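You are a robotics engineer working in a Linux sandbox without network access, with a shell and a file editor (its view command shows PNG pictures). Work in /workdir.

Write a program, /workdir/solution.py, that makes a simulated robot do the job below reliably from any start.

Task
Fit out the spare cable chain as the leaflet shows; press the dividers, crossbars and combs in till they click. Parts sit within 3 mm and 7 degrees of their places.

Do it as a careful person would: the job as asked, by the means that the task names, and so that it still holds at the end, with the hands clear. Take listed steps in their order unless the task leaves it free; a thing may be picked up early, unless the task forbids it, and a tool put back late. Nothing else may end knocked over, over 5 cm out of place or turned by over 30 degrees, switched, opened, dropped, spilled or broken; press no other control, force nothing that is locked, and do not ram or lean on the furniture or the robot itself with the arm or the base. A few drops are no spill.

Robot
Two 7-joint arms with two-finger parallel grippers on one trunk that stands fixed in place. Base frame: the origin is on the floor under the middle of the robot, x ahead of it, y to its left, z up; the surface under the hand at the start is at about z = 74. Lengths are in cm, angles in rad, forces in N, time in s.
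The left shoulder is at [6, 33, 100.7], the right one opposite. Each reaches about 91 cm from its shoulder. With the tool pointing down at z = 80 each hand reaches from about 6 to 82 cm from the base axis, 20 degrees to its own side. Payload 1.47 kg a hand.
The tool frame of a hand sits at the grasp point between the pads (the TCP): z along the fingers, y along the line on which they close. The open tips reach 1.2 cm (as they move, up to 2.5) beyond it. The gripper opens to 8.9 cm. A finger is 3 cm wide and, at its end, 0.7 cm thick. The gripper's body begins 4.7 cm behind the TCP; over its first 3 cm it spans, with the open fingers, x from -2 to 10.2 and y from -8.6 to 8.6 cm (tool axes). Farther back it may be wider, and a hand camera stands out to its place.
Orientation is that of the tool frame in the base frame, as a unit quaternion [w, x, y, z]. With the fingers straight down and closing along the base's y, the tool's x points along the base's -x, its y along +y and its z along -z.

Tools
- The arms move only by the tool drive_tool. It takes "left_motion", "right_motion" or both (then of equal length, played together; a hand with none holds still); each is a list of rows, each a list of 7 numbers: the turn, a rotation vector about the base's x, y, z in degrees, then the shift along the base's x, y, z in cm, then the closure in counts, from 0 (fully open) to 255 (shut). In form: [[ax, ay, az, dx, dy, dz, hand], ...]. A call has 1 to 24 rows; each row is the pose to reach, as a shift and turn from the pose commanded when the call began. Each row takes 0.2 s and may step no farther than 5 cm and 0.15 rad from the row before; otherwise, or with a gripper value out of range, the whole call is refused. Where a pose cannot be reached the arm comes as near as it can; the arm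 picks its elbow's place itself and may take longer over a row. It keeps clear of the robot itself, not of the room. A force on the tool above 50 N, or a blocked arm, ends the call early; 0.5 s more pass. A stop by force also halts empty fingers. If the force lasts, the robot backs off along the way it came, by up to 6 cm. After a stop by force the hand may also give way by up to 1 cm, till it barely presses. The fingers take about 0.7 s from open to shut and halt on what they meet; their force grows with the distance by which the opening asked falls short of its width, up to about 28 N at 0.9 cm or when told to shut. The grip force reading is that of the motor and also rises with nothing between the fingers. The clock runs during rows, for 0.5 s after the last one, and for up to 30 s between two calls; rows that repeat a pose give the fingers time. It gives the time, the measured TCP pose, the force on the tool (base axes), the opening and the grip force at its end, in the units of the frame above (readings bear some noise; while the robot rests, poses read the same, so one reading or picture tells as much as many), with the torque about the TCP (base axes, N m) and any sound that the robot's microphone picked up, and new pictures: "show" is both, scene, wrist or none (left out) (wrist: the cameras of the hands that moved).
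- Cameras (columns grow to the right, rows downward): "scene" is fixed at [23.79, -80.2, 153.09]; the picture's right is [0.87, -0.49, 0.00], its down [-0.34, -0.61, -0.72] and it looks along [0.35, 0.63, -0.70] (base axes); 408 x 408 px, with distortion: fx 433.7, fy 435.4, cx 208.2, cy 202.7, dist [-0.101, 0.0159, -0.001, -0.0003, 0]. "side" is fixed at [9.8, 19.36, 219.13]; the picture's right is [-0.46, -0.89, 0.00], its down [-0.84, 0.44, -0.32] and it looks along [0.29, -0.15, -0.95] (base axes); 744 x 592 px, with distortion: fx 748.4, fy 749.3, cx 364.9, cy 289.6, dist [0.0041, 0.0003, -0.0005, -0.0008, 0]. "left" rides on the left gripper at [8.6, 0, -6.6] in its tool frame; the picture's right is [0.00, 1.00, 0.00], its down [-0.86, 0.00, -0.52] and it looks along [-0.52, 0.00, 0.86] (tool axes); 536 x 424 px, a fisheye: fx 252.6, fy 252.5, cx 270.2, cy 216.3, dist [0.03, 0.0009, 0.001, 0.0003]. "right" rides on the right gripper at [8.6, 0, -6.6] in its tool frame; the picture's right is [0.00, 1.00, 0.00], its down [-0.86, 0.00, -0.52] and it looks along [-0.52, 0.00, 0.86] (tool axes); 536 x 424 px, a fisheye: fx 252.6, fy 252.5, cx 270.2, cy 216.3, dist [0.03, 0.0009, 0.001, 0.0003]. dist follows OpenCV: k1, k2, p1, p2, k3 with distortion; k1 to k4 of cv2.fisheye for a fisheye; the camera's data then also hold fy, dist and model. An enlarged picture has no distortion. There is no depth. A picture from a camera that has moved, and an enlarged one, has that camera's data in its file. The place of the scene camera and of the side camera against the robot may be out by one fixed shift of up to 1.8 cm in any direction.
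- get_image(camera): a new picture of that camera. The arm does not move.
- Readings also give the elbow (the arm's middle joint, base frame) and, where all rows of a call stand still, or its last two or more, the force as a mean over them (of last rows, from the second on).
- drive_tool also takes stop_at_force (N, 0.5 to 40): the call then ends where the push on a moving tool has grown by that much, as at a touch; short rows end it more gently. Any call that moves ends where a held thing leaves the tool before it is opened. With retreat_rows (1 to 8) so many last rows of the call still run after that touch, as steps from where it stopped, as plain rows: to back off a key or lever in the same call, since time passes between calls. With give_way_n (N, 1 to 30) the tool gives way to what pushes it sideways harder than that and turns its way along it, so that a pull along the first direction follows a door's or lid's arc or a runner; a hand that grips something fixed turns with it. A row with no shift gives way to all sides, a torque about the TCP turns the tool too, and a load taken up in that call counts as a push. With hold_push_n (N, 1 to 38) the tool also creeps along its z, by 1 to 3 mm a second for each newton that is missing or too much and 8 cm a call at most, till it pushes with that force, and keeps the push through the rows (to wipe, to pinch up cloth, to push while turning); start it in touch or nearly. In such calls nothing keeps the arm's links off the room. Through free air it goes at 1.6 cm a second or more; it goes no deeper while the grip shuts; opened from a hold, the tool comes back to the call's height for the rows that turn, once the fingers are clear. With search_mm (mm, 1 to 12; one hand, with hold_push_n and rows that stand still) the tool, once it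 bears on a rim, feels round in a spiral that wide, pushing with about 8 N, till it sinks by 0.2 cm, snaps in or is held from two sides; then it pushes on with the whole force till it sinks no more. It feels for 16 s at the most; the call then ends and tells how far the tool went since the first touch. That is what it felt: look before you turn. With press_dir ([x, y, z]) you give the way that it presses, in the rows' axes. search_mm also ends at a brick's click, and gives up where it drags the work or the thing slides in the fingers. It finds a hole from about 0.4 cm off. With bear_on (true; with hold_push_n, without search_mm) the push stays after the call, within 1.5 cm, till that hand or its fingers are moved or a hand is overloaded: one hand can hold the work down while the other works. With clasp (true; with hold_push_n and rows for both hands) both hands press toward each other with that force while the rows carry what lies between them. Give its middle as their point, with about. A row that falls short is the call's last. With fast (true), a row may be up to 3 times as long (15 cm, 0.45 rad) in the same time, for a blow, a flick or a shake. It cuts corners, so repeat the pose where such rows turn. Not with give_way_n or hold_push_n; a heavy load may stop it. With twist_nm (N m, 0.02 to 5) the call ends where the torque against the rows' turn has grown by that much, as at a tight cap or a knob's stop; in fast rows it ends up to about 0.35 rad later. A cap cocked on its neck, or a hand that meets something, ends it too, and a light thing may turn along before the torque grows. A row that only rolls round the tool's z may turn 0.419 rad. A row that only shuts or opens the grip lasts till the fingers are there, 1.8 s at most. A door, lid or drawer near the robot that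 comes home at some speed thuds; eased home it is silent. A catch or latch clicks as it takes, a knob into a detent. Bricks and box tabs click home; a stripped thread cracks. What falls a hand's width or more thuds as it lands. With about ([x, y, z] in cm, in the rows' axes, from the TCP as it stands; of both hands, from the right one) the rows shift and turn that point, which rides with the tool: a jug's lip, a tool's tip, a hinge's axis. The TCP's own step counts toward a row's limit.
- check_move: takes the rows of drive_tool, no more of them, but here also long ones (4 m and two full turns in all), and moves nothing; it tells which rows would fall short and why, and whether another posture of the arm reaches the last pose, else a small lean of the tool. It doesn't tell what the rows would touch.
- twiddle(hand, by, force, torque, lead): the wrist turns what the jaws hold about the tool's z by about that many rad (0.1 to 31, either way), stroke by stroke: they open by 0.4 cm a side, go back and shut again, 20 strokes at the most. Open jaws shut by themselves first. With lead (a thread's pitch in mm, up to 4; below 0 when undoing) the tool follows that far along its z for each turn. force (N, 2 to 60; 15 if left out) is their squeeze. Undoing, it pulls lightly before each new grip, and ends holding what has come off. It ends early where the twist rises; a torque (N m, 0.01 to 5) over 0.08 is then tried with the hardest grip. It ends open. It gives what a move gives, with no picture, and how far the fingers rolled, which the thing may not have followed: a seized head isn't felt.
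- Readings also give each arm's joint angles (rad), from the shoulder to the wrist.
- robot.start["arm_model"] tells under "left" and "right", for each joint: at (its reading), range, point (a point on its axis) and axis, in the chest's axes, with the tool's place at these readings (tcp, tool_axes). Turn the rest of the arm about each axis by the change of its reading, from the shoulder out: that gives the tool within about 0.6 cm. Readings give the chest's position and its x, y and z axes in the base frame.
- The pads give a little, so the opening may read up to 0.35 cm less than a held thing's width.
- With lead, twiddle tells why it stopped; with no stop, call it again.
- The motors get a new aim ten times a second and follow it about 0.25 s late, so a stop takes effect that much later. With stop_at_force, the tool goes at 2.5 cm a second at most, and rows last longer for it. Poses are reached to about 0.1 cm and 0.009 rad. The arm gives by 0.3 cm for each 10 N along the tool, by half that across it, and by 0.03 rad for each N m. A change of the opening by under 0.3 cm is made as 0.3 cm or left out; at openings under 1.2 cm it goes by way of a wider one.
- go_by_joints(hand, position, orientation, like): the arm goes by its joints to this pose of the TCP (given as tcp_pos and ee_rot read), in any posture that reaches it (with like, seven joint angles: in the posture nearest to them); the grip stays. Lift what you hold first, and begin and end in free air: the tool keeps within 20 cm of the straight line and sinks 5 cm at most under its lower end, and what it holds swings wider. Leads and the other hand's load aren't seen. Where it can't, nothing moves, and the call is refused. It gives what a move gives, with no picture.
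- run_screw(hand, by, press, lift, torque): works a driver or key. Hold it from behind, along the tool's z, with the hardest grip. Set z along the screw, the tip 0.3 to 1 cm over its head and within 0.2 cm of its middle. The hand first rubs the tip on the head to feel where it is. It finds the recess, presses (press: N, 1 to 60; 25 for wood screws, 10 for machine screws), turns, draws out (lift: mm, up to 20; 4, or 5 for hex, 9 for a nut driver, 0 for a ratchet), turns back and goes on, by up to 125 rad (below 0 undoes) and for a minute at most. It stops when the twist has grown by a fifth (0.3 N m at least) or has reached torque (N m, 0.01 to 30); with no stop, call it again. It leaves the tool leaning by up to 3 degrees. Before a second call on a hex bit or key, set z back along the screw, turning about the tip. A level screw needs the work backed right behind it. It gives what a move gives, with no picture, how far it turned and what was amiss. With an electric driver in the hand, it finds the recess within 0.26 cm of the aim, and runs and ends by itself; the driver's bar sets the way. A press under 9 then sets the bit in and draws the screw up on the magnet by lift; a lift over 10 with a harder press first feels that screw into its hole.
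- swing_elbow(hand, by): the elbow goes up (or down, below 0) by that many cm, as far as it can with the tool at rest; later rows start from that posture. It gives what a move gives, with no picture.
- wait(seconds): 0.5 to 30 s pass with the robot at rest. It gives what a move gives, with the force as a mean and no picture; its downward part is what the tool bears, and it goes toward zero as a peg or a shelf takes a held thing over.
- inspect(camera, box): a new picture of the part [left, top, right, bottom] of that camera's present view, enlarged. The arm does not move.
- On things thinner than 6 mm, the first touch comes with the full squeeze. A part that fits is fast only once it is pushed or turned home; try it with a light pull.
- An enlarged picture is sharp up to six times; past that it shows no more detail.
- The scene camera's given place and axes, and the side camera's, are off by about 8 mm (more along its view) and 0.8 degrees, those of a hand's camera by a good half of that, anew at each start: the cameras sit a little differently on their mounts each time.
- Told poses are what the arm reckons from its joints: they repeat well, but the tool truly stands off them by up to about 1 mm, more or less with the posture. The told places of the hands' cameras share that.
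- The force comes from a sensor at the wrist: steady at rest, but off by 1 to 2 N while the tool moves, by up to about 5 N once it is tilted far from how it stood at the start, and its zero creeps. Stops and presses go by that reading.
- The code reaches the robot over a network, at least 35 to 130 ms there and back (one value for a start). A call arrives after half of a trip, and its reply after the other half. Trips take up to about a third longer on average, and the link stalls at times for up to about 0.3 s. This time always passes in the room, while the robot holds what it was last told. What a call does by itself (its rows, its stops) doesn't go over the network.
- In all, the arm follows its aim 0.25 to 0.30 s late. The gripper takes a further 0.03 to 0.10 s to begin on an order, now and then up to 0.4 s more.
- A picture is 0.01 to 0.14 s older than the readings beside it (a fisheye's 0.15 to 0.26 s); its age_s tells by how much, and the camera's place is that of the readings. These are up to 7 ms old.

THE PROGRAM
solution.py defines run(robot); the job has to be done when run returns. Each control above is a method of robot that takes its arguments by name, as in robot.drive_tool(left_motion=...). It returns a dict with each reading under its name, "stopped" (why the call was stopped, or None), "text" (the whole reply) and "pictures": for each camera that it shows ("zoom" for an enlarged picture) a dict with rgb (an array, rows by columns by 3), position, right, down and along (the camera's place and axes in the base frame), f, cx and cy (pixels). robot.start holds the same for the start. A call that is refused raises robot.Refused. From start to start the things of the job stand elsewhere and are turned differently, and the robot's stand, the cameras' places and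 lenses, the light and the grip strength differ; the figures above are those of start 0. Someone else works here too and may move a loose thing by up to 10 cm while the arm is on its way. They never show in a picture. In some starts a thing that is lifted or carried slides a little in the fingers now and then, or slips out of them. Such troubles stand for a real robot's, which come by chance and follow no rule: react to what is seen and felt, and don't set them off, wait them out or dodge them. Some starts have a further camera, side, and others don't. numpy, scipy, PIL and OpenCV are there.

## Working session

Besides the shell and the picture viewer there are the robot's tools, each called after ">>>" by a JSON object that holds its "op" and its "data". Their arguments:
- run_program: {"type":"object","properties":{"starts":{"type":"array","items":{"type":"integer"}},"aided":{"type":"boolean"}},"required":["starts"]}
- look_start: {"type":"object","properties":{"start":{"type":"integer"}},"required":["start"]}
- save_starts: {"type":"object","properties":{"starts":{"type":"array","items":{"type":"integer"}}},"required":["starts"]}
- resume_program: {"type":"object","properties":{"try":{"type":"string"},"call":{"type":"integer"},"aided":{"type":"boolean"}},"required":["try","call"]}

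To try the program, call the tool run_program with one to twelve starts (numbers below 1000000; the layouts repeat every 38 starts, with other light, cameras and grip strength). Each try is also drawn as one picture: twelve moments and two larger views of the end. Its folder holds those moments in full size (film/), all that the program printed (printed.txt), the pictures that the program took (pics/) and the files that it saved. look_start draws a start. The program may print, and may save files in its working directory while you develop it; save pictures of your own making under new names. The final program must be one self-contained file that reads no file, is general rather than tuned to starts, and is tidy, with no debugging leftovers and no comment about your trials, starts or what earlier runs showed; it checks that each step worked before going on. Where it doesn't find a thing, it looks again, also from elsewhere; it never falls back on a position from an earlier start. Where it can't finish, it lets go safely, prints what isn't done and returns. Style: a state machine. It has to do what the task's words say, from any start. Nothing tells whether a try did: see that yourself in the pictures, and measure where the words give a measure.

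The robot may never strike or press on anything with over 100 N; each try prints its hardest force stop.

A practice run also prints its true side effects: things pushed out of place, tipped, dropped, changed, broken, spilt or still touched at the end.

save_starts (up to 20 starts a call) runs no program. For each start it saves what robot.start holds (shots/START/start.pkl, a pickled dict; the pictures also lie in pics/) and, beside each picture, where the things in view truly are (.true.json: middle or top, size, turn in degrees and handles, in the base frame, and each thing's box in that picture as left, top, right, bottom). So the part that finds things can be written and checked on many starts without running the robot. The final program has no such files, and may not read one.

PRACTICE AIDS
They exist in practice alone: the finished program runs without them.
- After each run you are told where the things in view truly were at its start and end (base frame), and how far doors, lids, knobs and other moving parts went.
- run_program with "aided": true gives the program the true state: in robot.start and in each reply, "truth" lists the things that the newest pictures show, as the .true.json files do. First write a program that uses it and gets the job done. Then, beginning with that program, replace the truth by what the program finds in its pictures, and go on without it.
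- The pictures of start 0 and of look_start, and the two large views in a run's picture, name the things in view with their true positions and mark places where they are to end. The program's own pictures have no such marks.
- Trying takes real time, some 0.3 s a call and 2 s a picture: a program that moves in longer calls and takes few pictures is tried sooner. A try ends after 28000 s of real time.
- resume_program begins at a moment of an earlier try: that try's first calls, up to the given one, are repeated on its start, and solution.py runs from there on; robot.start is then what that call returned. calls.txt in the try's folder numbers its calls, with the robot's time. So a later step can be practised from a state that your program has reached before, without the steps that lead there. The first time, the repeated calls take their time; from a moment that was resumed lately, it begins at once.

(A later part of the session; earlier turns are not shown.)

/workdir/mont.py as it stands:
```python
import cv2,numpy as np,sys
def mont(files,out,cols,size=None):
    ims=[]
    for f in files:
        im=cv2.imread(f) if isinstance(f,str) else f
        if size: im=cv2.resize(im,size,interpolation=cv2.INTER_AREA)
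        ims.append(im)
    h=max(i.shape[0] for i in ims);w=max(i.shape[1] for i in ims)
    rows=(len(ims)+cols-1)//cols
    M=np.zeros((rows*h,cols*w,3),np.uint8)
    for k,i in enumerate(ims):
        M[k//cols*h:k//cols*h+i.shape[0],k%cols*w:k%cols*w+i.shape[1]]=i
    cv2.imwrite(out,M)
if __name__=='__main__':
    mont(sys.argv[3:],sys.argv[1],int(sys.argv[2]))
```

View /workdir/v/m1.png

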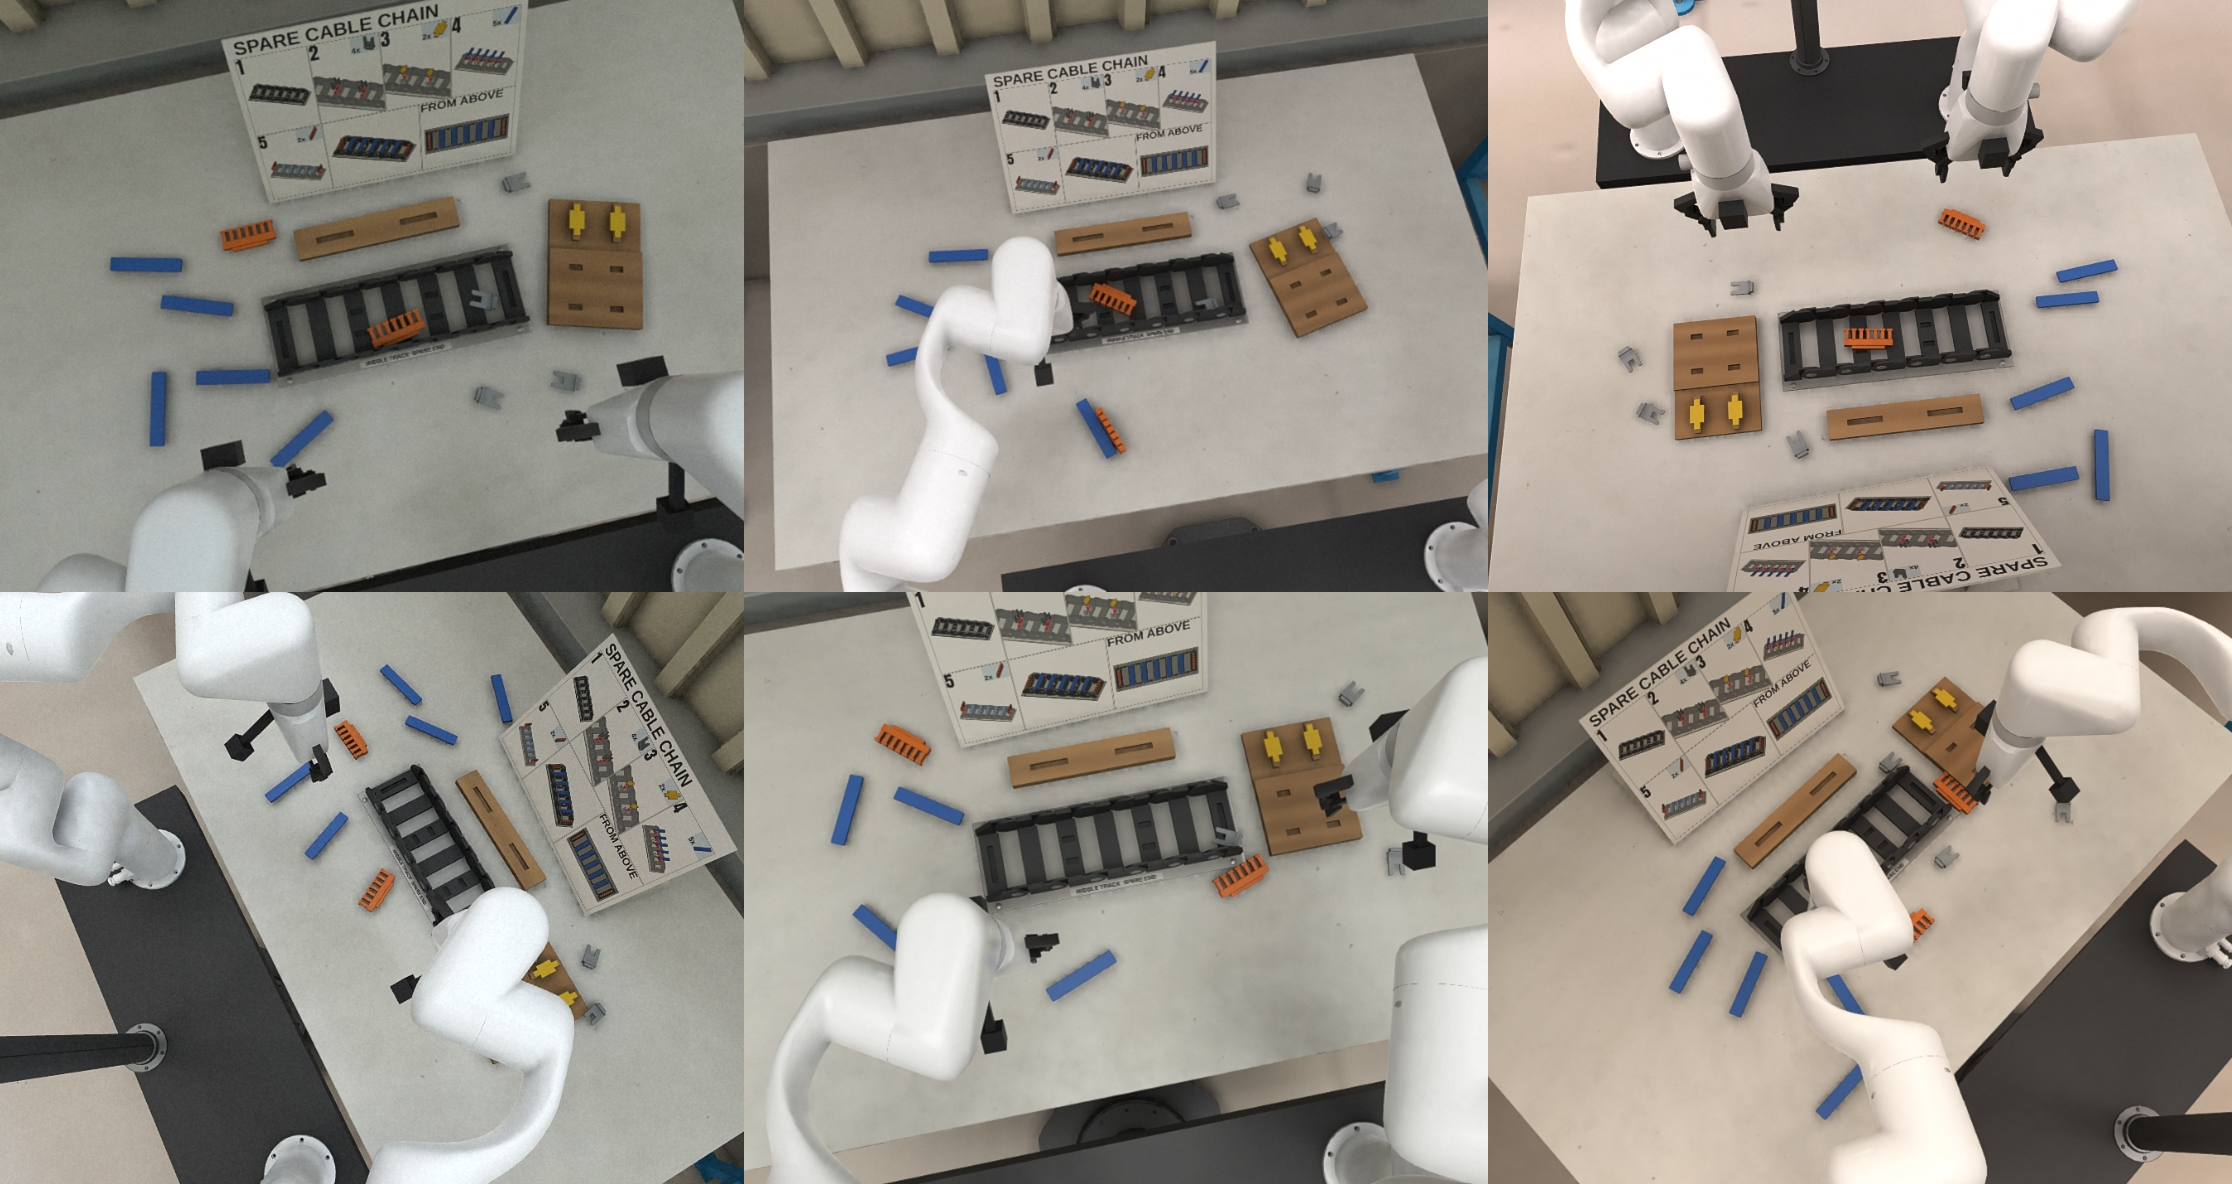

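```bash
cd /workdir; python3 - <<'E'
import json,glob,pickle
for s in range(38):
    th={}
    for f in glob.glob(f'shots/{s}/pics/*.true.json'):
        for t in json.load(open(f))['things']:
            th[(t['name'],tuple(t['centre']))]=t
    st=pickle.load(open(f'shots/{s}/start.pkl','rb'))
    o=f"{s} {list(st['pictures'])[-1]} "
    for n,a in (('chain divider','D'),('tie comb','C'),('chain crossbar','B'),('divider holder','H'),('comb holder','K')):
        o+=' |'+a
        for k in sorted(th):
            t=th[k]
            if t['name']==n:
                c=t['centre']
                flat = (a=='D' and t['tilt']==97 and c[2]==74.4) or (a=='C' and t['tilt']==90 and c[2]==74.6) or (a=='B' and t['tilt']==0 and c[2]==74.7)
                if a in 'HK': o+=f" {c[0]:.0f},{c[1]:.0f},{t['yaw']:.0f}"
                elif flat: o+=f" {c[0]:.0f},{c[1]:.0f}"
                else: o+=f" [{c[0]:.0f},{c[1]:.0f},{c[2]},t{t['tilt']}]"
    print(o)
E
```

```text
0 side  |D 43,-42 [61,-19,75.6,t97] [64,-3,75.7,t82] 72,-49 |C 71,35 79,22 |B 35,16 44,36 49,-1 62,34 89,26 |H 67,-31,-90 |K
1 side  |D 40,-19 40,-6 [56,-9,75.4,t80] 74,-20 |C [54,6,75.8,t90] 74,26 |B 40,24 50,45 52,33 65,36 73,43 |H 58,-28,-106 |K
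2 side  |D [58,2,75.6,t70] [70,-26,75.0,t112] 80,-7 81,-26 |C [38,24,75.9,t0] [62,19,75.8,t90] |B 38,26 53,44 58,57 66,55 76,48 |H |K 76,15,-90
3 side  |D 43,-17 55,-38 65,-34 74,-9 |C 34,27 [56,5,75.8,t90] |B 47,48 53,43 70,35 83,42 84,32 |H 60,-22,-90 |K 71,10,-90
4 side  |D 56,-37 [63,-19,75.5,t74] [67,-35,75.1,t71] 73,-26 |C 43,6 54,38 |B 38,35 39,21 70,44 70,31 87,31 |H 56,-26,-92 |K
5 side  |D 50,-50 [58,-24,75.6,t97] 59,-54 79,-50 |C [52,-25,74.8,t82] 84,25 |B 42,3 52,17 54,32 73,22 75,35 |H 65,-38,-90 |K 76,-5,-90
6 side  |D 36,-35 45,-13 66,-19 78,-32 |C 40,2 52,-23 |B 29,29 41,18 54,28 64,33 72,22 |H 60,-32,-90 |K 71,0,-90
7 side  |D 33,-18 [53,-19,75.4,t79] [69,-8,75.0,t115] [77,-12,75.0,t103] |C 40,10 48,52 |B 37,40 43,26 61,58 72,40 79,44 |H 64,-17,-88 |K 71,15,-90
8 side  |D 36,-10 42,-24 [56,-12,75.5,t104] 78,-6 |C [65,-3,74.8,t97] 70,27 |B 37,14 44,45 61,39 64,51 82,44 |H 60,-24,-90 |K 71,5,-90
9 side  |D 56,-54 [56,-25,75.6,t93] [66,-7,74.5,t98] 77,-22 |C [57,-1,75.8,t90] [67,-28,74.8,t88] |B 46,25 53,20 64,27 71,13 80,24 |H 66,-42,-95 |K
10 side  |D 51,-46 [59,1,75.4,t90] [65,-9,74.6,t90] [65,-16,74.6,t90] |C [66,7,74.9,t96] 73,-16 |B 32,32 53,35 54,23 62,36 73,25 |H 55,-33,-96 |K
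11 side  |D 41,-5 [69,-25,74.9,t79] 73,-3 79,-7 |C 40,16 75,57 |B 50,41 51,47 68,41 71,49 72,33 |H 57,-22,-91 |K 71,15,-90
12 side  |D [53,-17,74.6,t98] [53,-3,74.6,t90] [62,-14,75.6,t97] [62,-37,75.0,t115] |C [71,18,74.8,t81] 74,-22 |B 47,18 56,45 61,32 75,47 86,34 |H 58,-29,-88 |K
13 side  |D 31,-17 44,4 60,-48 77,-6 |C 71,-17 73,16 |B 34,26 46,31 58,42 62,26 78,25 |H 62,-31,-95 |K 71,0,-90
14 side  |D 32,-6 39,-22 43,2 [66,5,74.6,t92] |C [58,34,75.8,t90] 70,40 |B 38,36 40,47 55,46 66,27 71,58 |H 63,-22,-104 |K 71,15,-90
15 side  |D 43,-15 [61,-3,75.6,t98] [63,-11,75.6,t97] 80,-41 |C 42,4 76,-25 |B 39,26 58,26 61,40 71,27 84,21 |H 57,-42,-79 |K
16 side  |D [56,16,75.6,t98] [69,-10,75.0,t94] 73,-31 76,-4 |C 69,33 80,-20 |B 35,23 38,50 43,19 56,47 69,49 |H |K
17 side  |D 47,14 47,6 48,-7 [71,-3,74.6,t98] |C [52,31,74.8,t82] 84,39 |B 46,39 49,48 58,52 78,35 78,48 |H 63,-22,-94 |K
18 side  |D 47,-25 49,-44 [63,-16,75.6,t97] [69,-27,74.6,t90] |C 43,-2 [62,-6,75.8,t90] |B 42,24 52,20 62,25 72,38 81,22 |H |K
19 side  |D 43,-14 [54,-29,75.6,t95] [54,-17,75.4,t90] [64,-52,75.3,t82] |C [58,-24,75.8,t90] 75,6 |B 36,14 53,25 59,35 62,18 76,21 |H 67,-43,-83 |K
20 side  |D 50,-6 [63,-21,75.6,t98] [64,-31,75.5,t64] [71,-24,74.6,t90] |C [63,9,75.8,t90] 79,-25 |B 46,3 54,31 73,19 74,33 88,26 |H |K
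21 side  |D 49,-12 52,-2 [54,-23,74.7,t97] 56,-29 |C [63,-18,75.8,t90] 81,28 |B 41,12 46,24 58,21 68,36 75,18 |H 74,-39,-107 |K
22 side  |D 38,-20 [44,-33,75.2,t67] [54,8,75.7,t90] 73,-29 |C 42,-8 66,-17 |B 36,31 41,8 62,37 73,28 89,37 |H 56,-31,-92 |K
23 side  |D 41,-1 [56,1,75.4,t97] 72,-42 76,-7 |C [68,21,75.6,t74] 73,-14 |B 35,22 39,41 54,46 65,20 66,33 |H 60,-28,-90 |K 71,5,-90
24 side  |D 48,-0 [58,-7,75.3,t111] [61,-3,75.6,t90] 70,-15 |C 41,13 88,-26 |B 35,38 49,36 73,32 76,47 86,43 |H 54,-26,-102 |K
25 side  |D 36,-37 40,-10 47,-20 48,-10 |C [62,-26,75.6,t116] 70,24 |B 38,5 46,24 49,-3 56,31 67,36 |H 67,-40,-98 |K 76,-5,-90
26 side  |D 40,2 40,-14 49,-5 80,-15 |C 73,42 79,30 |B 45,19 45,46 63,53 66,37 79,49 |H 68,-26,-92 |K
27 side  |D 50,-23 [57,-28,75.5,t66] 58,-50 74,-22 |C 45,-0 [62,-1,75.8,t90] |B 37,22 45,17 55,31 70,20 73,35 |H 65,-38,-90 |K 76,-5,-90
28 side  |D 31,-6 [49,-3,74.8,t100] [64,-3,74.8,t100] 70,-21 |C [56,-8,75.8,t90] 75,22 |B 32,1 32,18 32,30 60,30 72,44 |H |K
29 side  |D 34,-3 [48,7,74.7,t98] [53,-5,75.6,t97] 75,-14 |C [45,-2,74.8,t90] [66,24,74.9,t94] |B 42,34 52,39 65,48 74,34 92,40 |H 58,-19,-90 |K 71,10,-90
30 side  |D 30,-13 35,-10 66,-41 76,-20 |C 40,24 [56,20,75.8,t90] |B 35,34 40,0 65,41 79,36 80,26 |H 60,-28,-90 |K 71,5,-90
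31 side  |D 44,13 48,-21 58,-35 [60,9,75.5,t103] |C 34,5 56,38 |B 39,23 43,47 67,51 71,33 92,42 |H 65,-23,-91 |K 71,10,-90
32 side  |D 30,-7 46,-29 [59,-19,75.6,t97] 74,-21 |C 39,4 70,24 |B 46,23 49,39 61,27 80,40 84,30 |H 67,-36,-101 |K 71,0,-90
33 side  |D [52,-33,75.2,t69] [64,-1,75.6,t97] 74,-38 81,-24 |C [64,10,75.8,t90] 85,36 |B 45,10 47,29 60,37 66,37 75,37 |H 64,-27,-82 |K 76,5,-90
34 side  |D 50,-28 [58,4,75.5,t74] 62,-33 [70,13,74.6,t91] |C 47,12 89,44 |B 42,41 43,23 47,59 55,48 71,58 |H |K
35 side  |D 50,-41 52,-7 54,-29 58,-41 |C [63,-15,75.8,t90] 71,12 |B 40,15 54,33 54,48 68,38 76,35 |H |K
36 side  |D [55,2,75.6,t93] [58,-13,75.6,t97] 63,-42 71,-17 |C 42,5 86,-28 |B 41,29 55,44 64,33 77,19 85,34 |H 53,-25,-82 |K 71,5,-90
37 side  |D 34,-5 44,7 44,-19 [56,-12,75.6,t97] |C 49,25 [56,10,75.8,t90] |B 36,14 44,36 65,31 76,44 79,28 |H |K
```

```bash
cd /workdir; cat > lib0.py <<'E'
import numpy as np, cv2, pickle
from scipy.spatial.transform import Rotation as Rot
def quat(q): return Rot.from_quat([q[1],q[2],q[3],q[0]]).as_matrix()
def toq(R):
    q=Rot.from_matrix(R).as_quat(); return [float(q[3]),float(q[0]),float(q[1]),float(q[2])]
DOWN=np.array([[-1,0,0],[0,1,0],[0,0,-1.]])
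def Rz(a): return Rot.from_euler('z',a,degrees=True).as_matrix()
def Ry(a): return Rot.from_euler('y',a,degrees=True).as_matrix()
def Rx(a): return Rot.from_euler('x',a,degrees=True).as_matrix()
class X:
    def __init__(s,robot):
        s.r=robot; s.last=robot.start; s.grip={'left':0,'right':0}; s.n=0
    def pose(s,h): return np.array(s.last[h+'_tcp_pos']),quat(s.last[h+'_ee_rot'])
    def move(s,h,p,R=None,grip=None,step=4.0,hold=0,**kw):
        p0,R0=s.pose(h)
        if R is None: R=R0
        if grip is not None: s.grip[h]=grip
        d=np.array(p)-p0; rv=Rot.from_matrix(R@R0.T).as_rotvec()
        n=max(1,int(np.ceil(max(np.linalg.norm(d)/step,np.linalg.norm(rv)/0.14))))
        if n+hold>24:
            f=20/n
            s.move(h,p0+d*f,Rot.from_rotvec(rv*f).as_matrix()@R0,step=step)
            return s.move(h,p,R,step=step,hold=hold,**kw)
        rows=[[*map(float,np.degrees(rv)*min(1,k/n)),*map(float,d*min(1,k/n)),s.grip[h]] for k in range(1,n+1+hold)]
        s.last=s.r.drive_tool(**{h+'_motion':rows},**kw)
        p1,R1=s.pose(h)
        print(h,'to',np.round(p,2),'at',p1,'rerr',np.round(np.degrees(Rot.from_matrix(R1@R.T).as_rotvec()),2),'F',s.last[h+'_force'],'w',s.last[h+'_width'],'gf',s.last[h+'_grip_force'],s.last['stopped'])
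        return s.last
    def snap(s,cam,box=None,name=None):
        r=s.r.get_image(camera=cam) if box is None else s.r.inspect(camera=cam,box=[int(b) for b in box])
        p=r['pictures'][cam if box is None else 'zoom']
        name=name or f'p{s.n}'; s.n+=1
        pickle.dump({'pic':p,'truth':r.get('truth'),'last':{k:v for k,v in s.last.items() if k not in('pictures','arm_model')}},open(name+'.pkl','wb'))
        return p
E
cat lib0.py > solution.py; cat >> solution.py <<'E'
def run(robot):
    x=X(robot)
    print(robot.start.get('truth'))
    r=robot.inspect(camera='side',box=[140,0,390,210]); print(r['text']); print({k:(v if k!='rgb' else v.shape) for k,v in r['pictures']['zoom'].items()}, list(r))
    robot.inspect(camera='side',box=[190,40,300,130])
    robot.inspect(camera='side',box=[270,0,380,150])
    r=x.move('right',[50,-35,105],DOWN); print(r['text'])
    x.move('left',[62,0,100],DOWN)
    x.snap('left')
    p=x.snap('left',[170,120,370,280]); print({k:(v if k!='rgb' else v.shape) for k,v in p.items()})
    x.move('left',[66,0,105],Ry(-25)@DOWN)
    x.snap('left')
    x.snap('left',[170,120,370,280])
E
```

```text
(no output)
```

>>> {"op": "run_program", "data": {"starts": [0], "aided": true}}

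```text
start 0: the program ran to its end; ended at 8 s after 10 calls; force stops 0; side effects: none; picture: runs/003_start0/film.png
truly, at the start (base frame, cm): chain shelf middle [73.6, -27.3, 76.1], turned -90.0 degrees; chain shelf middle [73.7, -33.9, 76.1], turned -90.0 degrees; chain divider middle [61.2, -19.3, 75.6], turned 101.0 degrees; chain divider middle [71.5, -49.0, 74.4], turned 37.0 degrees; chain divider middle [43.2, -42.5, 74.4], turned -123.0 degrees; chain divider middle [63.6, -3.2, 75.7], turned -112.0 degrees; chain crossbar middle [62.2, 34.1, 74.7], turned -1.0 degrees; chain crossbar middle [48.9, -1.3, 74.7], turned -27.0 degrees; chain crossbar middle [88.8, 26.5, 74.7], turned -128.0 degrees; chain crossbar middle [35.4, 15.5, 74.7], turned -162.0 degrees; chain crossbar middle [44.0, 35.5, 74.7], turned -7.0 degrees; tie comb middle [71.2, 34.7, 74.6], turned 68.0 degrees; tie comb middle [78.6, 21.8, 74.6], turned 139.0 degrees; divider holder middle [66.9, -30.6, 74.9], turned -90.0 degrees
truly, at the end (base frame, cm): chain shelf middle [73.6, -27.3, 76.1], turned -90.0 degrees; chain shelf middle [73.7, -33.9, 76.1], turned -90.0 degrees; chain divider middle [61.2, -19.3, 75.6], turned 101.0 degrees; chain divider middle [71.5, -49.0, 74.4], turned 37.0 degrees; chain divider middle [43.2, -42.5, 74.4], turned -123.0 degrees; chain divider middle [63.6, -3.2, 75.7], turned -112.0 degrees; chain crossbar middle [62.2, 34.1, 74.7], turned -1.0 degrees; chain crossbar middle [48.9, -1.3, 74.7], turned -27.0 degrees; chain crossbar middle [88.8, 26.5, 74.7], turned -128.0 degrees; chain crossbar middle [35.4, 15.5, 74.7], turned -162.0 degrees; chain crossbar middle [44.0, 35.5, 74.7], turned -7.0 degrees; tie comb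 middle [71.2, 34.7, 74.6], turned 68.0 degrees; tie comb middle [78.6, 21.8, 74.6], turned 139.0 degrees; comb holder middle [76.0, 0.0, 74.8], turned -90.0 degrees; divider holder middle [66.9, -30.6, 74.9], turned -90.0 degrees; cable chain leaflet middle [95.2, -2.3, 87.3], turned -92.0 degrees
 1.4], 'yaw': -128.0, 'tilt': 0, 'foot_top_z': [74.0, 75.4]}, {'name': 'chain crossbar', 'centre': [35.4, 15.5, 74.7], 'size': [2.2, 11.6, 1.4], 'yaw': -162.0, 'tilt': 0, 'foot_top_z': [74.0, 75.4]}, {'name': 'chain crossbar', 'centre': [44.0, 35.5, 74.7], 'size': [2.2, 11.6, 1.4], 'yaw': -7.0, 'tilt': 0, 'foot_top_z': [74.0, 75.4]}, {'name': 'tie comb', 'centre': [71.2, 34.7, 74.6], 'size': [1.2, 8.8, 3.8], 'yaw': 68.0, 'tilt': 90, 'foot_top_z': [74.0, 75.2]}, {'name': 'tie comb', 'centre': [78.6, 21.8, 74.6], 'size': [1.2, 8.8, 3.8], 'yaw': 139.0, 'tilt': 90, 'foot_top_z': [74.0, 75.2]}, {'name': 'divider holder', 'centre': [66.9, -30.6, 74.9], 'size': [15.0, 21.0, 1.9], 'yaw': -90.0, 'tilt': 0, 'foot_top_z': [74.0, 75.9]}]
2.82 times; it has an f, cx and cy of its own
{'position': array([  9.8 ,  19.36, 219.13]), 'right': array([-0.4626, -0.8866,  0.    ]), 'down': array([-0.8394,  0.438 , -0.3217]), 'along': array([ 0.2852, -0.1488, -0.9468]), 'f': 2108.1, 'cx': 652.8, 'cy': 813.7, 'age_s': 0.028, 'rgb': (590, 744, 3)} ['stopped', 'text', '2.82 times; it has an f, cx and cy of its own', 'truth', 'pictures']
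right to [ 50 -35 105] at [ 50.   -34.95 105.06] rerr [0.11 0.   0.11] F [-0.3, 0.3, 0.4] w 8.88 gf 0.0 None
time_s: 2.0
left_tcp_pos: [41.64, 20.17, 102.79]
left_ee_rot: [0.0, 0.0, 1.0, 0.0]
left_force: [0.1, 0.2, -0.5]
left_moment: [-0.02, 0.02, 0.0]
left_width: 8.88
left_grip_force: 0.1
left_joint angles: [0.668, -0.353, -0.278, 2.204, -0.099, 1.279, -2.707]
left_elbow: [2.7, 37.5, 129.93]
right_tcp_pos: [50.0, -34.95, 105.06]
right_ee_rot: [0.0, -0.001, 1.0, 0.001]
right_force: [-0.3, 0.3, 0.4]
right_moment: [-0.02, -0.04, 0.0]
right_width: 8.88
right_grip_force: 0.0
right_joint angles: [1.412, -0.501, -1.183, 1.922, -0.464, 1.438, -2.801]
right_elbow: [8.81, -45.99, 127.32]
right joints allow a turn about the tool's z of: [6.109, -0.698]
chest position: [0.01, 0.02, 100.7]
chest axes: [[1.0, 0.0, 0.0], [0.0, 1.0, -0.0002], [0.0, 0.0002, 1.0]]
left to [ 62   0 100] at [6.2000e+01 2.0000e-02 1.0013e+02] rerr [0. 0. 0.] F [-0.4, -0.5, -0.2] w 8.88 gf 0.1 None
{'position': array([5.3260e+01, 8.0000e-02, 1.0679e+02]), 'right': array([-0.0014,  1.    , -0.0012]), 'down': array([0.8561, 0.0018, 0.517 ]), 'along': array([ 5.170e-01, -4.000e-04, -8.561e-01]), 'f': 614.2, 'cx': 268.4, 'cy': 313.8, 'age_s': 0.215, 'rgb': (536, 536, 3)}
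left to [ 66   0 105] at [ 6.591e+01 -6.000e-02  1.049e+02] rerr [0.22 0.04 0.05] F [0.0, -0.2, -0.5] w 8.88 gf 0.0 None
```

```bash
cd /workdir; ls -R runs/003_start0 | head -50; cat runs/003_start0/calls.txt
```

```text
runs/003_start0:
calls.txt
film
film.png
p0.pkl
p1.pkl
p2.pkl
p3.pkl
pics
printed.txt
solution.py

runs/003_start0/film:
00_0s.png
01_0s.png
02_0s.png
03_5s.png
04_5s.png
05_5s.png
06_5s.png
07_5s.png
08_5s.png
09_8s.png
10_8s.png
11_8s.png

runs/003_start0/pics:
000_left.json
000_left.png
000_right.json
000_right.png
000_scene.json
000_scene.png
000_side.json
000_side.png
001_zoom.json
001_zoom.png
002_zoom.json
002_zoom.png
003_zoom.json
003_zoom.png
007_left.json
007_left.png
008_zoom.json
008_zoom.png
010_left.json
010_left.png
011_zoom.json
011_zoom.png
1 0.1 s inspect
2 0.2 s inspect
3 0.4 s inspect
4 2.0 s drive_tool
5 5.0 s drive_tool
6 5.2 s get_image
7 5.3 s inspect
8 7.5 s drive_tool
9 7.6 s get_image
10 7.7 s inspect
```

View /workdir/runs/003_start0/pics/002_zoom.png

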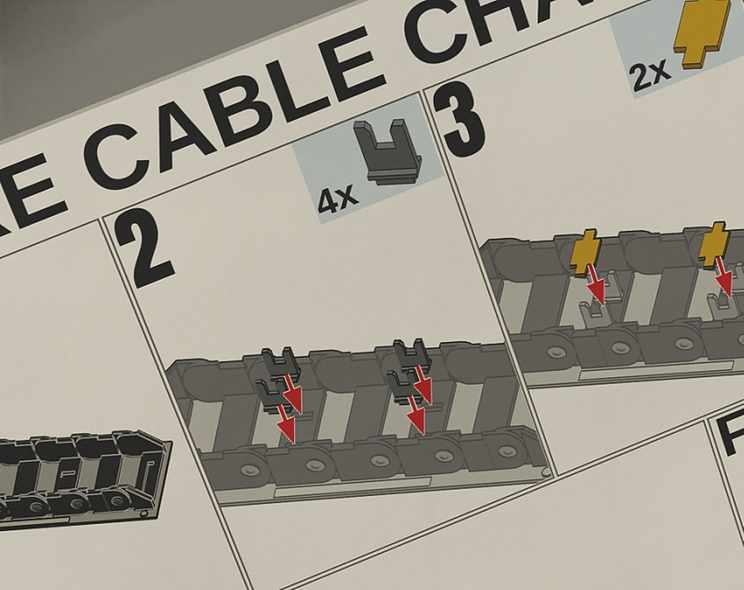

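View /workdir/runs/003_start0/pics/007_left.png

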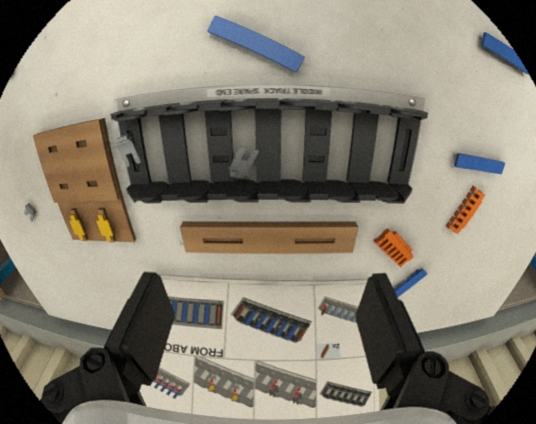

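View /workdir/runs/003_start0/pics/011_zoom.png

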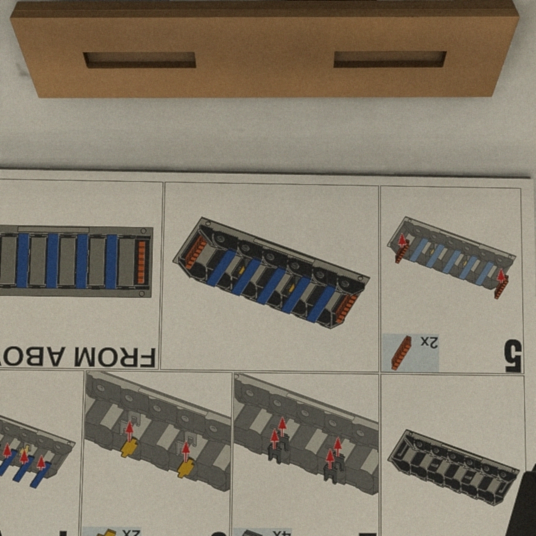

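```bash
cd /workdir; cat >> lib0.py <<'E'
CAMP=np.array([8.6,0,-6.6]); CAMA=np.array([-0.517,0,0.856])
def project(p,P):
    P=np.atleast_2d(P)-p['position']
    x=P@p['right'];y=P@p['down'];z=P@p['along']
    if p.get('model')=='fisheye':
        r=np.hypot(x,y);t=np.arctan2(r,z);k=p['dist']
        d=t*(1+k[0]*t**2+k[1]*t**4+k[2]*t**6+k[3]*t**8)/np.maximum(r,1e-9)
        return np.c_[p['f']*x*d+p['cx'],p['fy']*y*d+p['cy']]
    x=x/z;y=y/z
    if p.get('model')=='radial':
        k=p['dist'];r2=x*x+y*y;s=1+k[0]*r2+k[1]*r2**2+k[4]*r2**3
        x,y=x*s+2*k[2]*x*y+k[3]*(r2+2*x*x),y*s+k[2]*(r2+2*y*y)+2*k[3]*x*y
    return np.c_[p['f']*x+p['cx'],p.get('fy',p['f'])*y+p['cy']]
def look(x,h,T,yaw,pitch,dist,half,name):
    # pitch: camera's angle from straight down toward heading yaw
    R=Rz(yaw)@Ry(31.1-pitch)@DOWN
    p=np.array(T)-R@CAMA*dist-R@CAMP
    x.move(h,p,R,show='none',hold=2)
    r=252*half/dist
    return x.snap(h,[270-r,216-r*.79,270+r,216+r*.79],name)
E
cat lib0.py > solution.py; cat >> solution.py <<'E'
def run(robot):
    x=X(robot)
    for nm,T in (('d',[43.2,-42.5,74.5]),):
        look(x,'right',T,0,0,22,4,nm+'0')
        look(x,'right',T,0,50,20,4,nm+'1')
        look(x,'right',T,-60,50,20,4,nm+'2')
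        look(x,'right',T,40,50,20,4,nm+'3')
    T=[73.6,-27.3,76.1]
    look(x,'right',T,0,10,22,5,'s0')
    look(x,'right',T,0,50,20,5,'s1')
    look(x,'right',T,-60,50,20,5,'s2')
    look(x,'right',[66.9,-30.6,75.5],0,10,26,13,'h0')
    look(x,'right',[62,-12,75.5],0,0,24,12,'ch0')
    look(x,'right',[62,-12,75.5],0,50,24,12,'ch1')
    look(x,'right',[62,-12,75.5],60,50,24,12,'ch2')
    x.move('right',[45,-35,105],DOWN)
    T=[71.2,34.7,74.6]
    look(x,'left',T,0,5,22,6,'c0')
    look(x,'left',T,0,55,20,6,'c1')
    look(x,'left',T,60,55,20,6,'c2')
    look(x,'left',T,-50,55,20,6,'c3')
    T=[44,35.5,74.7]
    look(x,'left',T,0,5,22,7,'b0')
    look(x,'left',T,0,60,20,7,'b1')
    look(x,'left',T,60,60,20,7,'b2')
    look(x,'left',[62,12,75.5],0,0,24,12,'ch3')
    look(x,'left',[62,12,75.5],0,50,24,12,'ch4')
    look(x,'left',[62,12,75.5],-70,50,24,12,'ch5')
    look(x,'left',[62,0,75.5],0,5,34,25,'ch6')
E
cat > pk.py <<'E'
import sys,pickle,cv2,glob
from mont import mont
def load(d,n): return pickle.load(open(f'{d}/{n}.pkl','rb'))
if __name__=='__main__':
    d=sys.argv[1]
    mont([load(d,n)['pic']['rgb'][...,::-1] for n in sys.argv[3:]],'v/a.png',int(sys.argv[2]))
E
```

```text
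(no output)
```

>>> {"op": "run_program", "data": {"starts": [0]}}

```text
start 0: the program ran to its end; ended at 60 s after 45 calls; force stops 0; side effects: none; picture: runs/004_start0/film.png
truly, at the start (base frame, cm): chain shelf middle [73.6, -27.3, 76.1], turned -90.0 degrees; chain shelf middle [73.7, -33.9, 76.1], turned -90.0 degrees; chain divider middle [61.2, -19.3, 75.6], turned 101.0 degrees; chain divider middle [71.5, -49.0, 74.4], turned 37.0 degrees; chain divider middle [43.2, -42.5, 74.4], turned -123.0 degrees; chain divider middle [63.6, -3.2, 75.7], turned -112.0 degrees; chain crossbar middle [62.2, 34.1, 74.7], turned -1.0 degrees; chain crossbar middle [48.9, -1.3, 74.7], turned -27.0 degrees; chain crossbar middle [88.8, 26.5, 74.7], turned -128.0 degrees; chain crossbar middle [35.4, 15.5, 74.7], turned -162.0 degrees; chain crossbar middle [44.0, 35.5, 74.7], turned -7.0 degrees; tie comb middle [71.2, 34.7, 74.6], turned 68.0 degrees; tie comb middle [78.6, 21.8, 74.6], turned 139.0 degrees; divider holder middle [66.9, -30.6, 74.9], turned -90.0 degrees
truly, at the end (base frame, cm): chain shelf middle [73.6, -27.3, 76.1], turned -90.0 degrees; chain shelf middle [73.7, -33.9, 76.1], turned -90.0 degrees; chain divider middle [61.2, -19.3, 75.6], turned 101.0 degrees; chain divider middle [71.5, -49.0, 74.4], turned 37.0 degrees; chain divider middle [43.2, -42.5, 74.4], turned -123.0 degrees; chain divider middle [63.6, -3.2, 75.7], turned -112.0 degrees; chain crossbar middle [62.2, 34.1, 74.7], turned -1.0 degrees; chain crossbar middle [48.9, -1.3, 74.7], turned -27.0 degrees; chain crossbar middle [88.8, 26.5, 74.7], turned -128.0 degrees; chain crossbar middle [35.4, 15.5, 74.7], turned -162.0 degrees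; chain crossbar middle [44.0, 35.5, 74.7], turned -7.0 degrees; tie comb middle [71.2, 34.7, 74.6], turned 68.0 degrees; tie comb middle [78.6, 21.8, 74.6], turned 139.0 degrees; comb holder middle [76.0, 0.0, 74.8], turned -90.0 degrees; cable chain leaflet middle [95.2, -2.3, 87.3], turned -92.0 degrees; divider holder middle [66.9, -30.6, 74.9], turned -90.0 degrees
 0.1, 0.6] w 8.88 gf 0.0 None
right to [ 40.67 -38.12  83.89] at [ 40.66 -38.09  83.91] rerr [-0.31 -0.06  0.09] F [0.3, 0.0, 0.4] w 8.88 gf 0.1 None
right to [ 39.33 -45.75  83.89] at [ 39.56 -44.46  83.88] rerr [ -0.1    0.08 -17.09] F [-0.4, 0.1, 0.4] w 8.88 gf 0.1 None
right to [ 75.42 -27.3   88.51] at [ 70.15 -29.82  87.94] rerr [ 1.02 -5.92  2.96] F [-0.3, -0.4, 0.7] w 8.88 gf 0.0 None
right to [ 68.55 -27.3   85.49] at [ 68.56 -27.28  85.43] rerr [ 0.11 -0.1   0.02] F [-0.3, 0.1, 0.5] w 8.88 gf 0.0 None
right to [ 71.07 -22.92  85.49] at [ 71.05 -22.98  85.51] rerr [-0.09  0.36  0.21] F [-0.4, -0.1, 1.0] w 8.88 gf 0.1 None
right to [ 68.02 -30.6   91.85] at [ 68.16 -29.71  91.37] rerr [-1.59 -3.36 -5.42] F [-0.4, 0.4, 0.5] w 8.88 gf 0.1 None
right to [ 65.94 -12.    89.41] at [ 67.85 -28.65  91.29] rerr [ -2.38 -12.54  -4.7 ] F [0.0, -0.4, 0.1] w 8.88 gf 0.0 None
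right to [ 53.88 -12.    87.46] at [ 53.89 -11.95  87.46] rerr [ 0.58  0.14 -0.02] F [0.2, -0.2, 0.7] w 8.88 gf 0.1 None
right to [ 57.94 -19.03  87.46] at [ 57.61 -18.53  87.32] rerr [ 0.21 -0.23 -6.1 ] F [-0.2, -0.3, 0.7] w 8.88 gf 0.0 None
right to [ 45 -35 105] at [ 44.92 -34.99 105.05] rerr [0.23 0.   0.46] F [-0.3, 0.0, 0.6] w 8.88 gf 0.0 None
left to [74.09 34.7  86.81] at [67.38 31.89 89.96] rerr [-0.09 -5.23  0.14] F [0.2, 0.3, -0.9] w 8.88 gf 0.1 None
left to [65.35 34.7  83.51] at [65.32 34.68 83.5 ] rerr [0.34 0.25 0.07] F [0.2, -0.5, -0.8] w 8.88 gf 0.1 None
left to [68.27 29.63 83.51] at [68.3  29.6  83.51] rerr [ 0.2  -0.63 -0.2 ] F [-0.2, -0.1, -0.2] w 8.88 gf 0.1 None
left to [67.44 39.18 83.51] at [67.62 37.35 83.52] rerr [ 0.07  0.04 21.25] F [0.5, -0.4, -0.6] w 8.88 gf 0.0 None
left to [46.89 35.5  86.91] at [46.92 35.5  86.89] rerr [ 0.09  0.03 -0.14] F [0.3, 0.0, -0.8] w 8.88 gf 0.0 None
left to [37.39 35.5  83.07] at [37.32 35.49 83.04] rerr [ 0.03  0.19 -0.11] F [0.1, -0.1, -0.9] w 8.88 gf 0.0 None
left to [40.7  29.78 83.07] at [40.77 29.81 83.13] rerr [ 0.03 -0.15  0.35] F [0.0, 0.2, -0.1] w 8.88 gf 0.3 None
left to [65.94 12.   89.41] at [63.19 13.86 88.66] rerr [ 3.24 -5.86  5.65] F [0.2, -0.6, -0.8] w 8.88 gf 0.0 None
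left to [53.88 12.   87.46] at [53.83 12.09 87.48] rerr [-0.21 -0.1  -0.15] F [-0.2, -0.2, -1.0] w 8.88 gf 0.0 None
left to [59.22 19.63 87.46] at [55.28 14.05 87.48] rerr [ 0.63 -0.73 51.25] F [0.3, -0.2, -0.7] w 8.88 gf 0.0 None
left to [63.84  0.   99.66] at [61.69  3.47 96.55] rerr [ -1.7  -11.6   -4.79] F [0.2, -0.2, -0.3] w 8.88 gf 0.1 None
```

```bash
cd /workdir; python3 pk.py runs/004_start0 4 d0 d1 d2 d3 s0 s1 s2 h0
```

```text
(no output)
```

View /workdir/v/a.png

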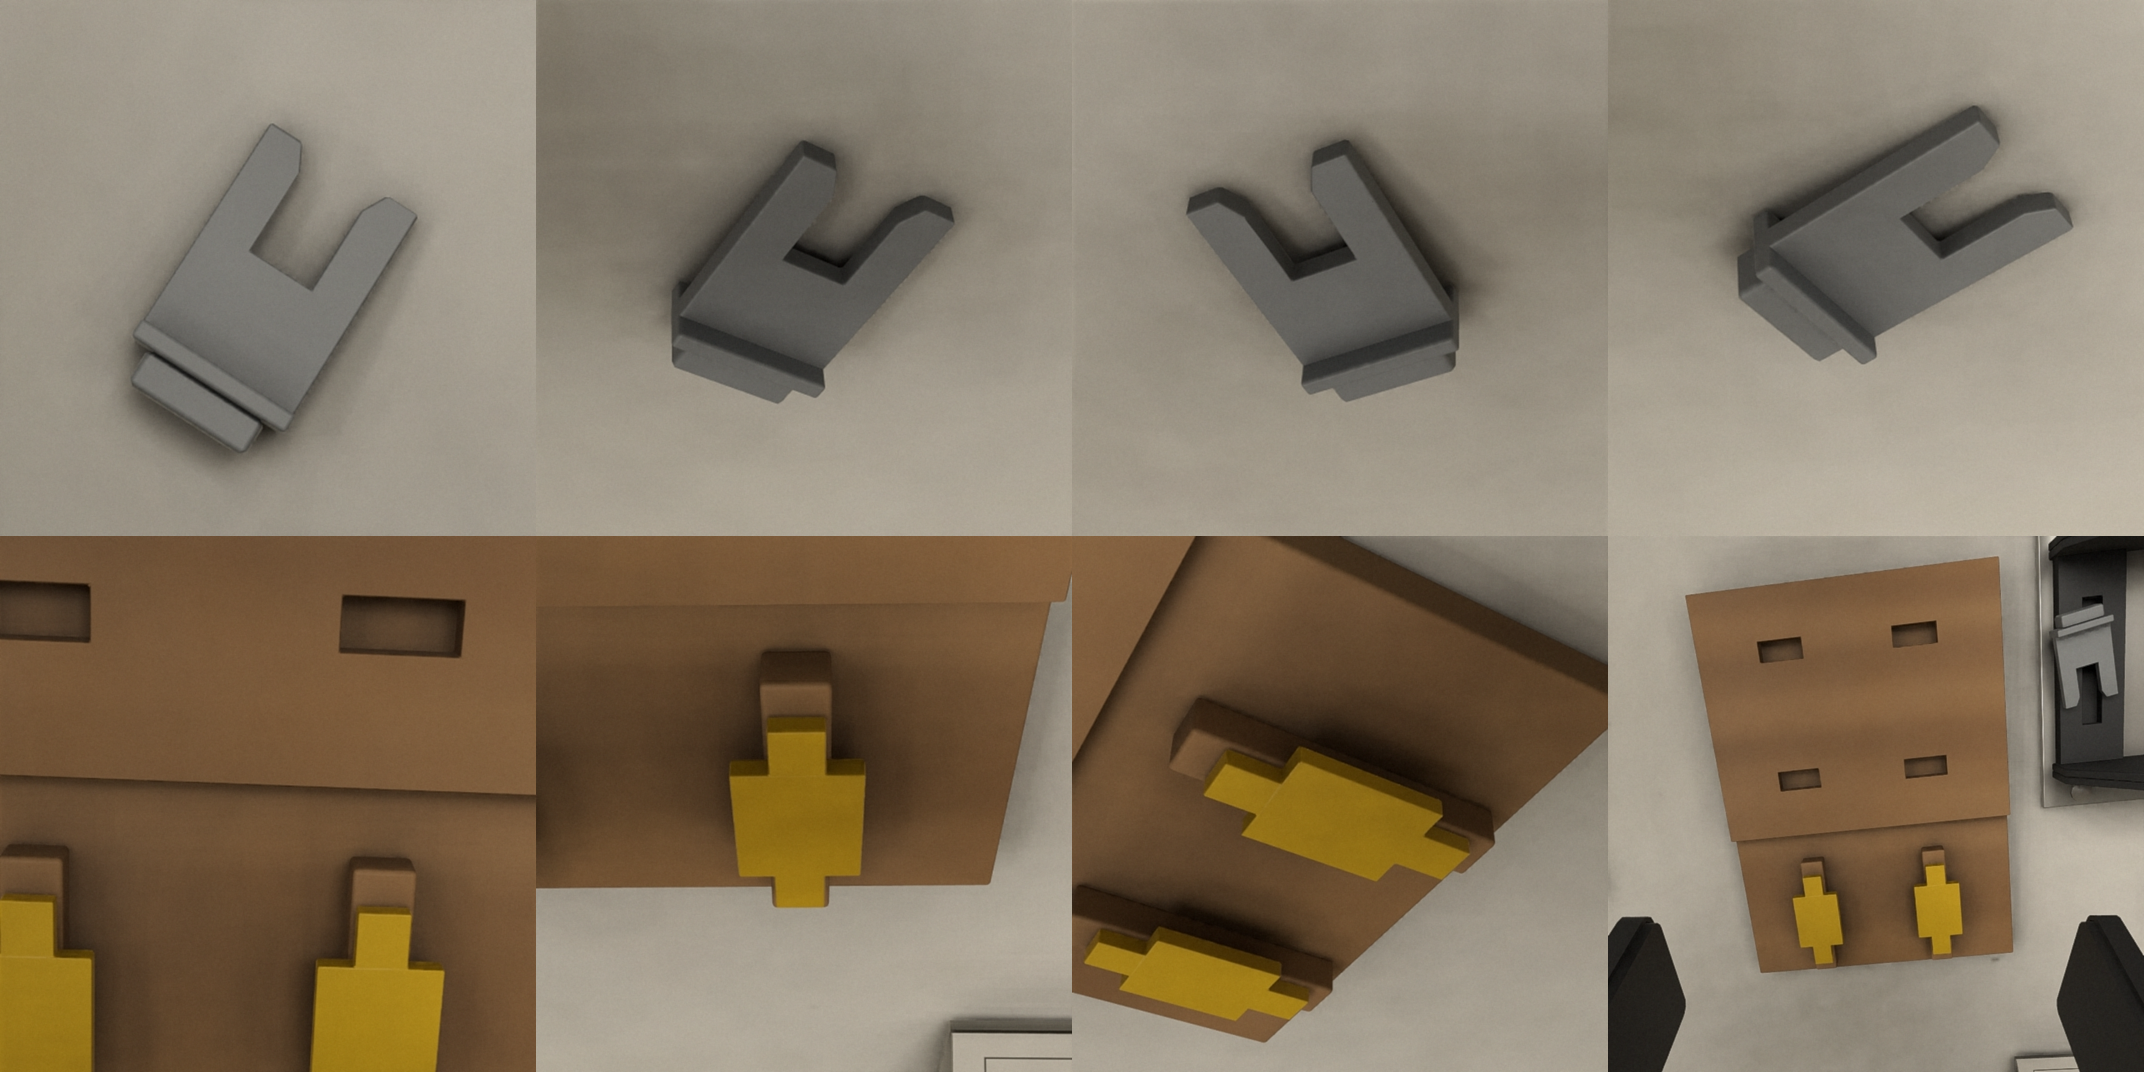

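```bash
cd /workdir; python3 pk.py runs/004_start0 4 c0 c1 c2 c3 b0 b1 b2 ch6; cp v/a.png v/b.png;  python3 pk.py runs/004_start0 2 ch1 ch2 ch3 ch4
```

```text
(no output)
```

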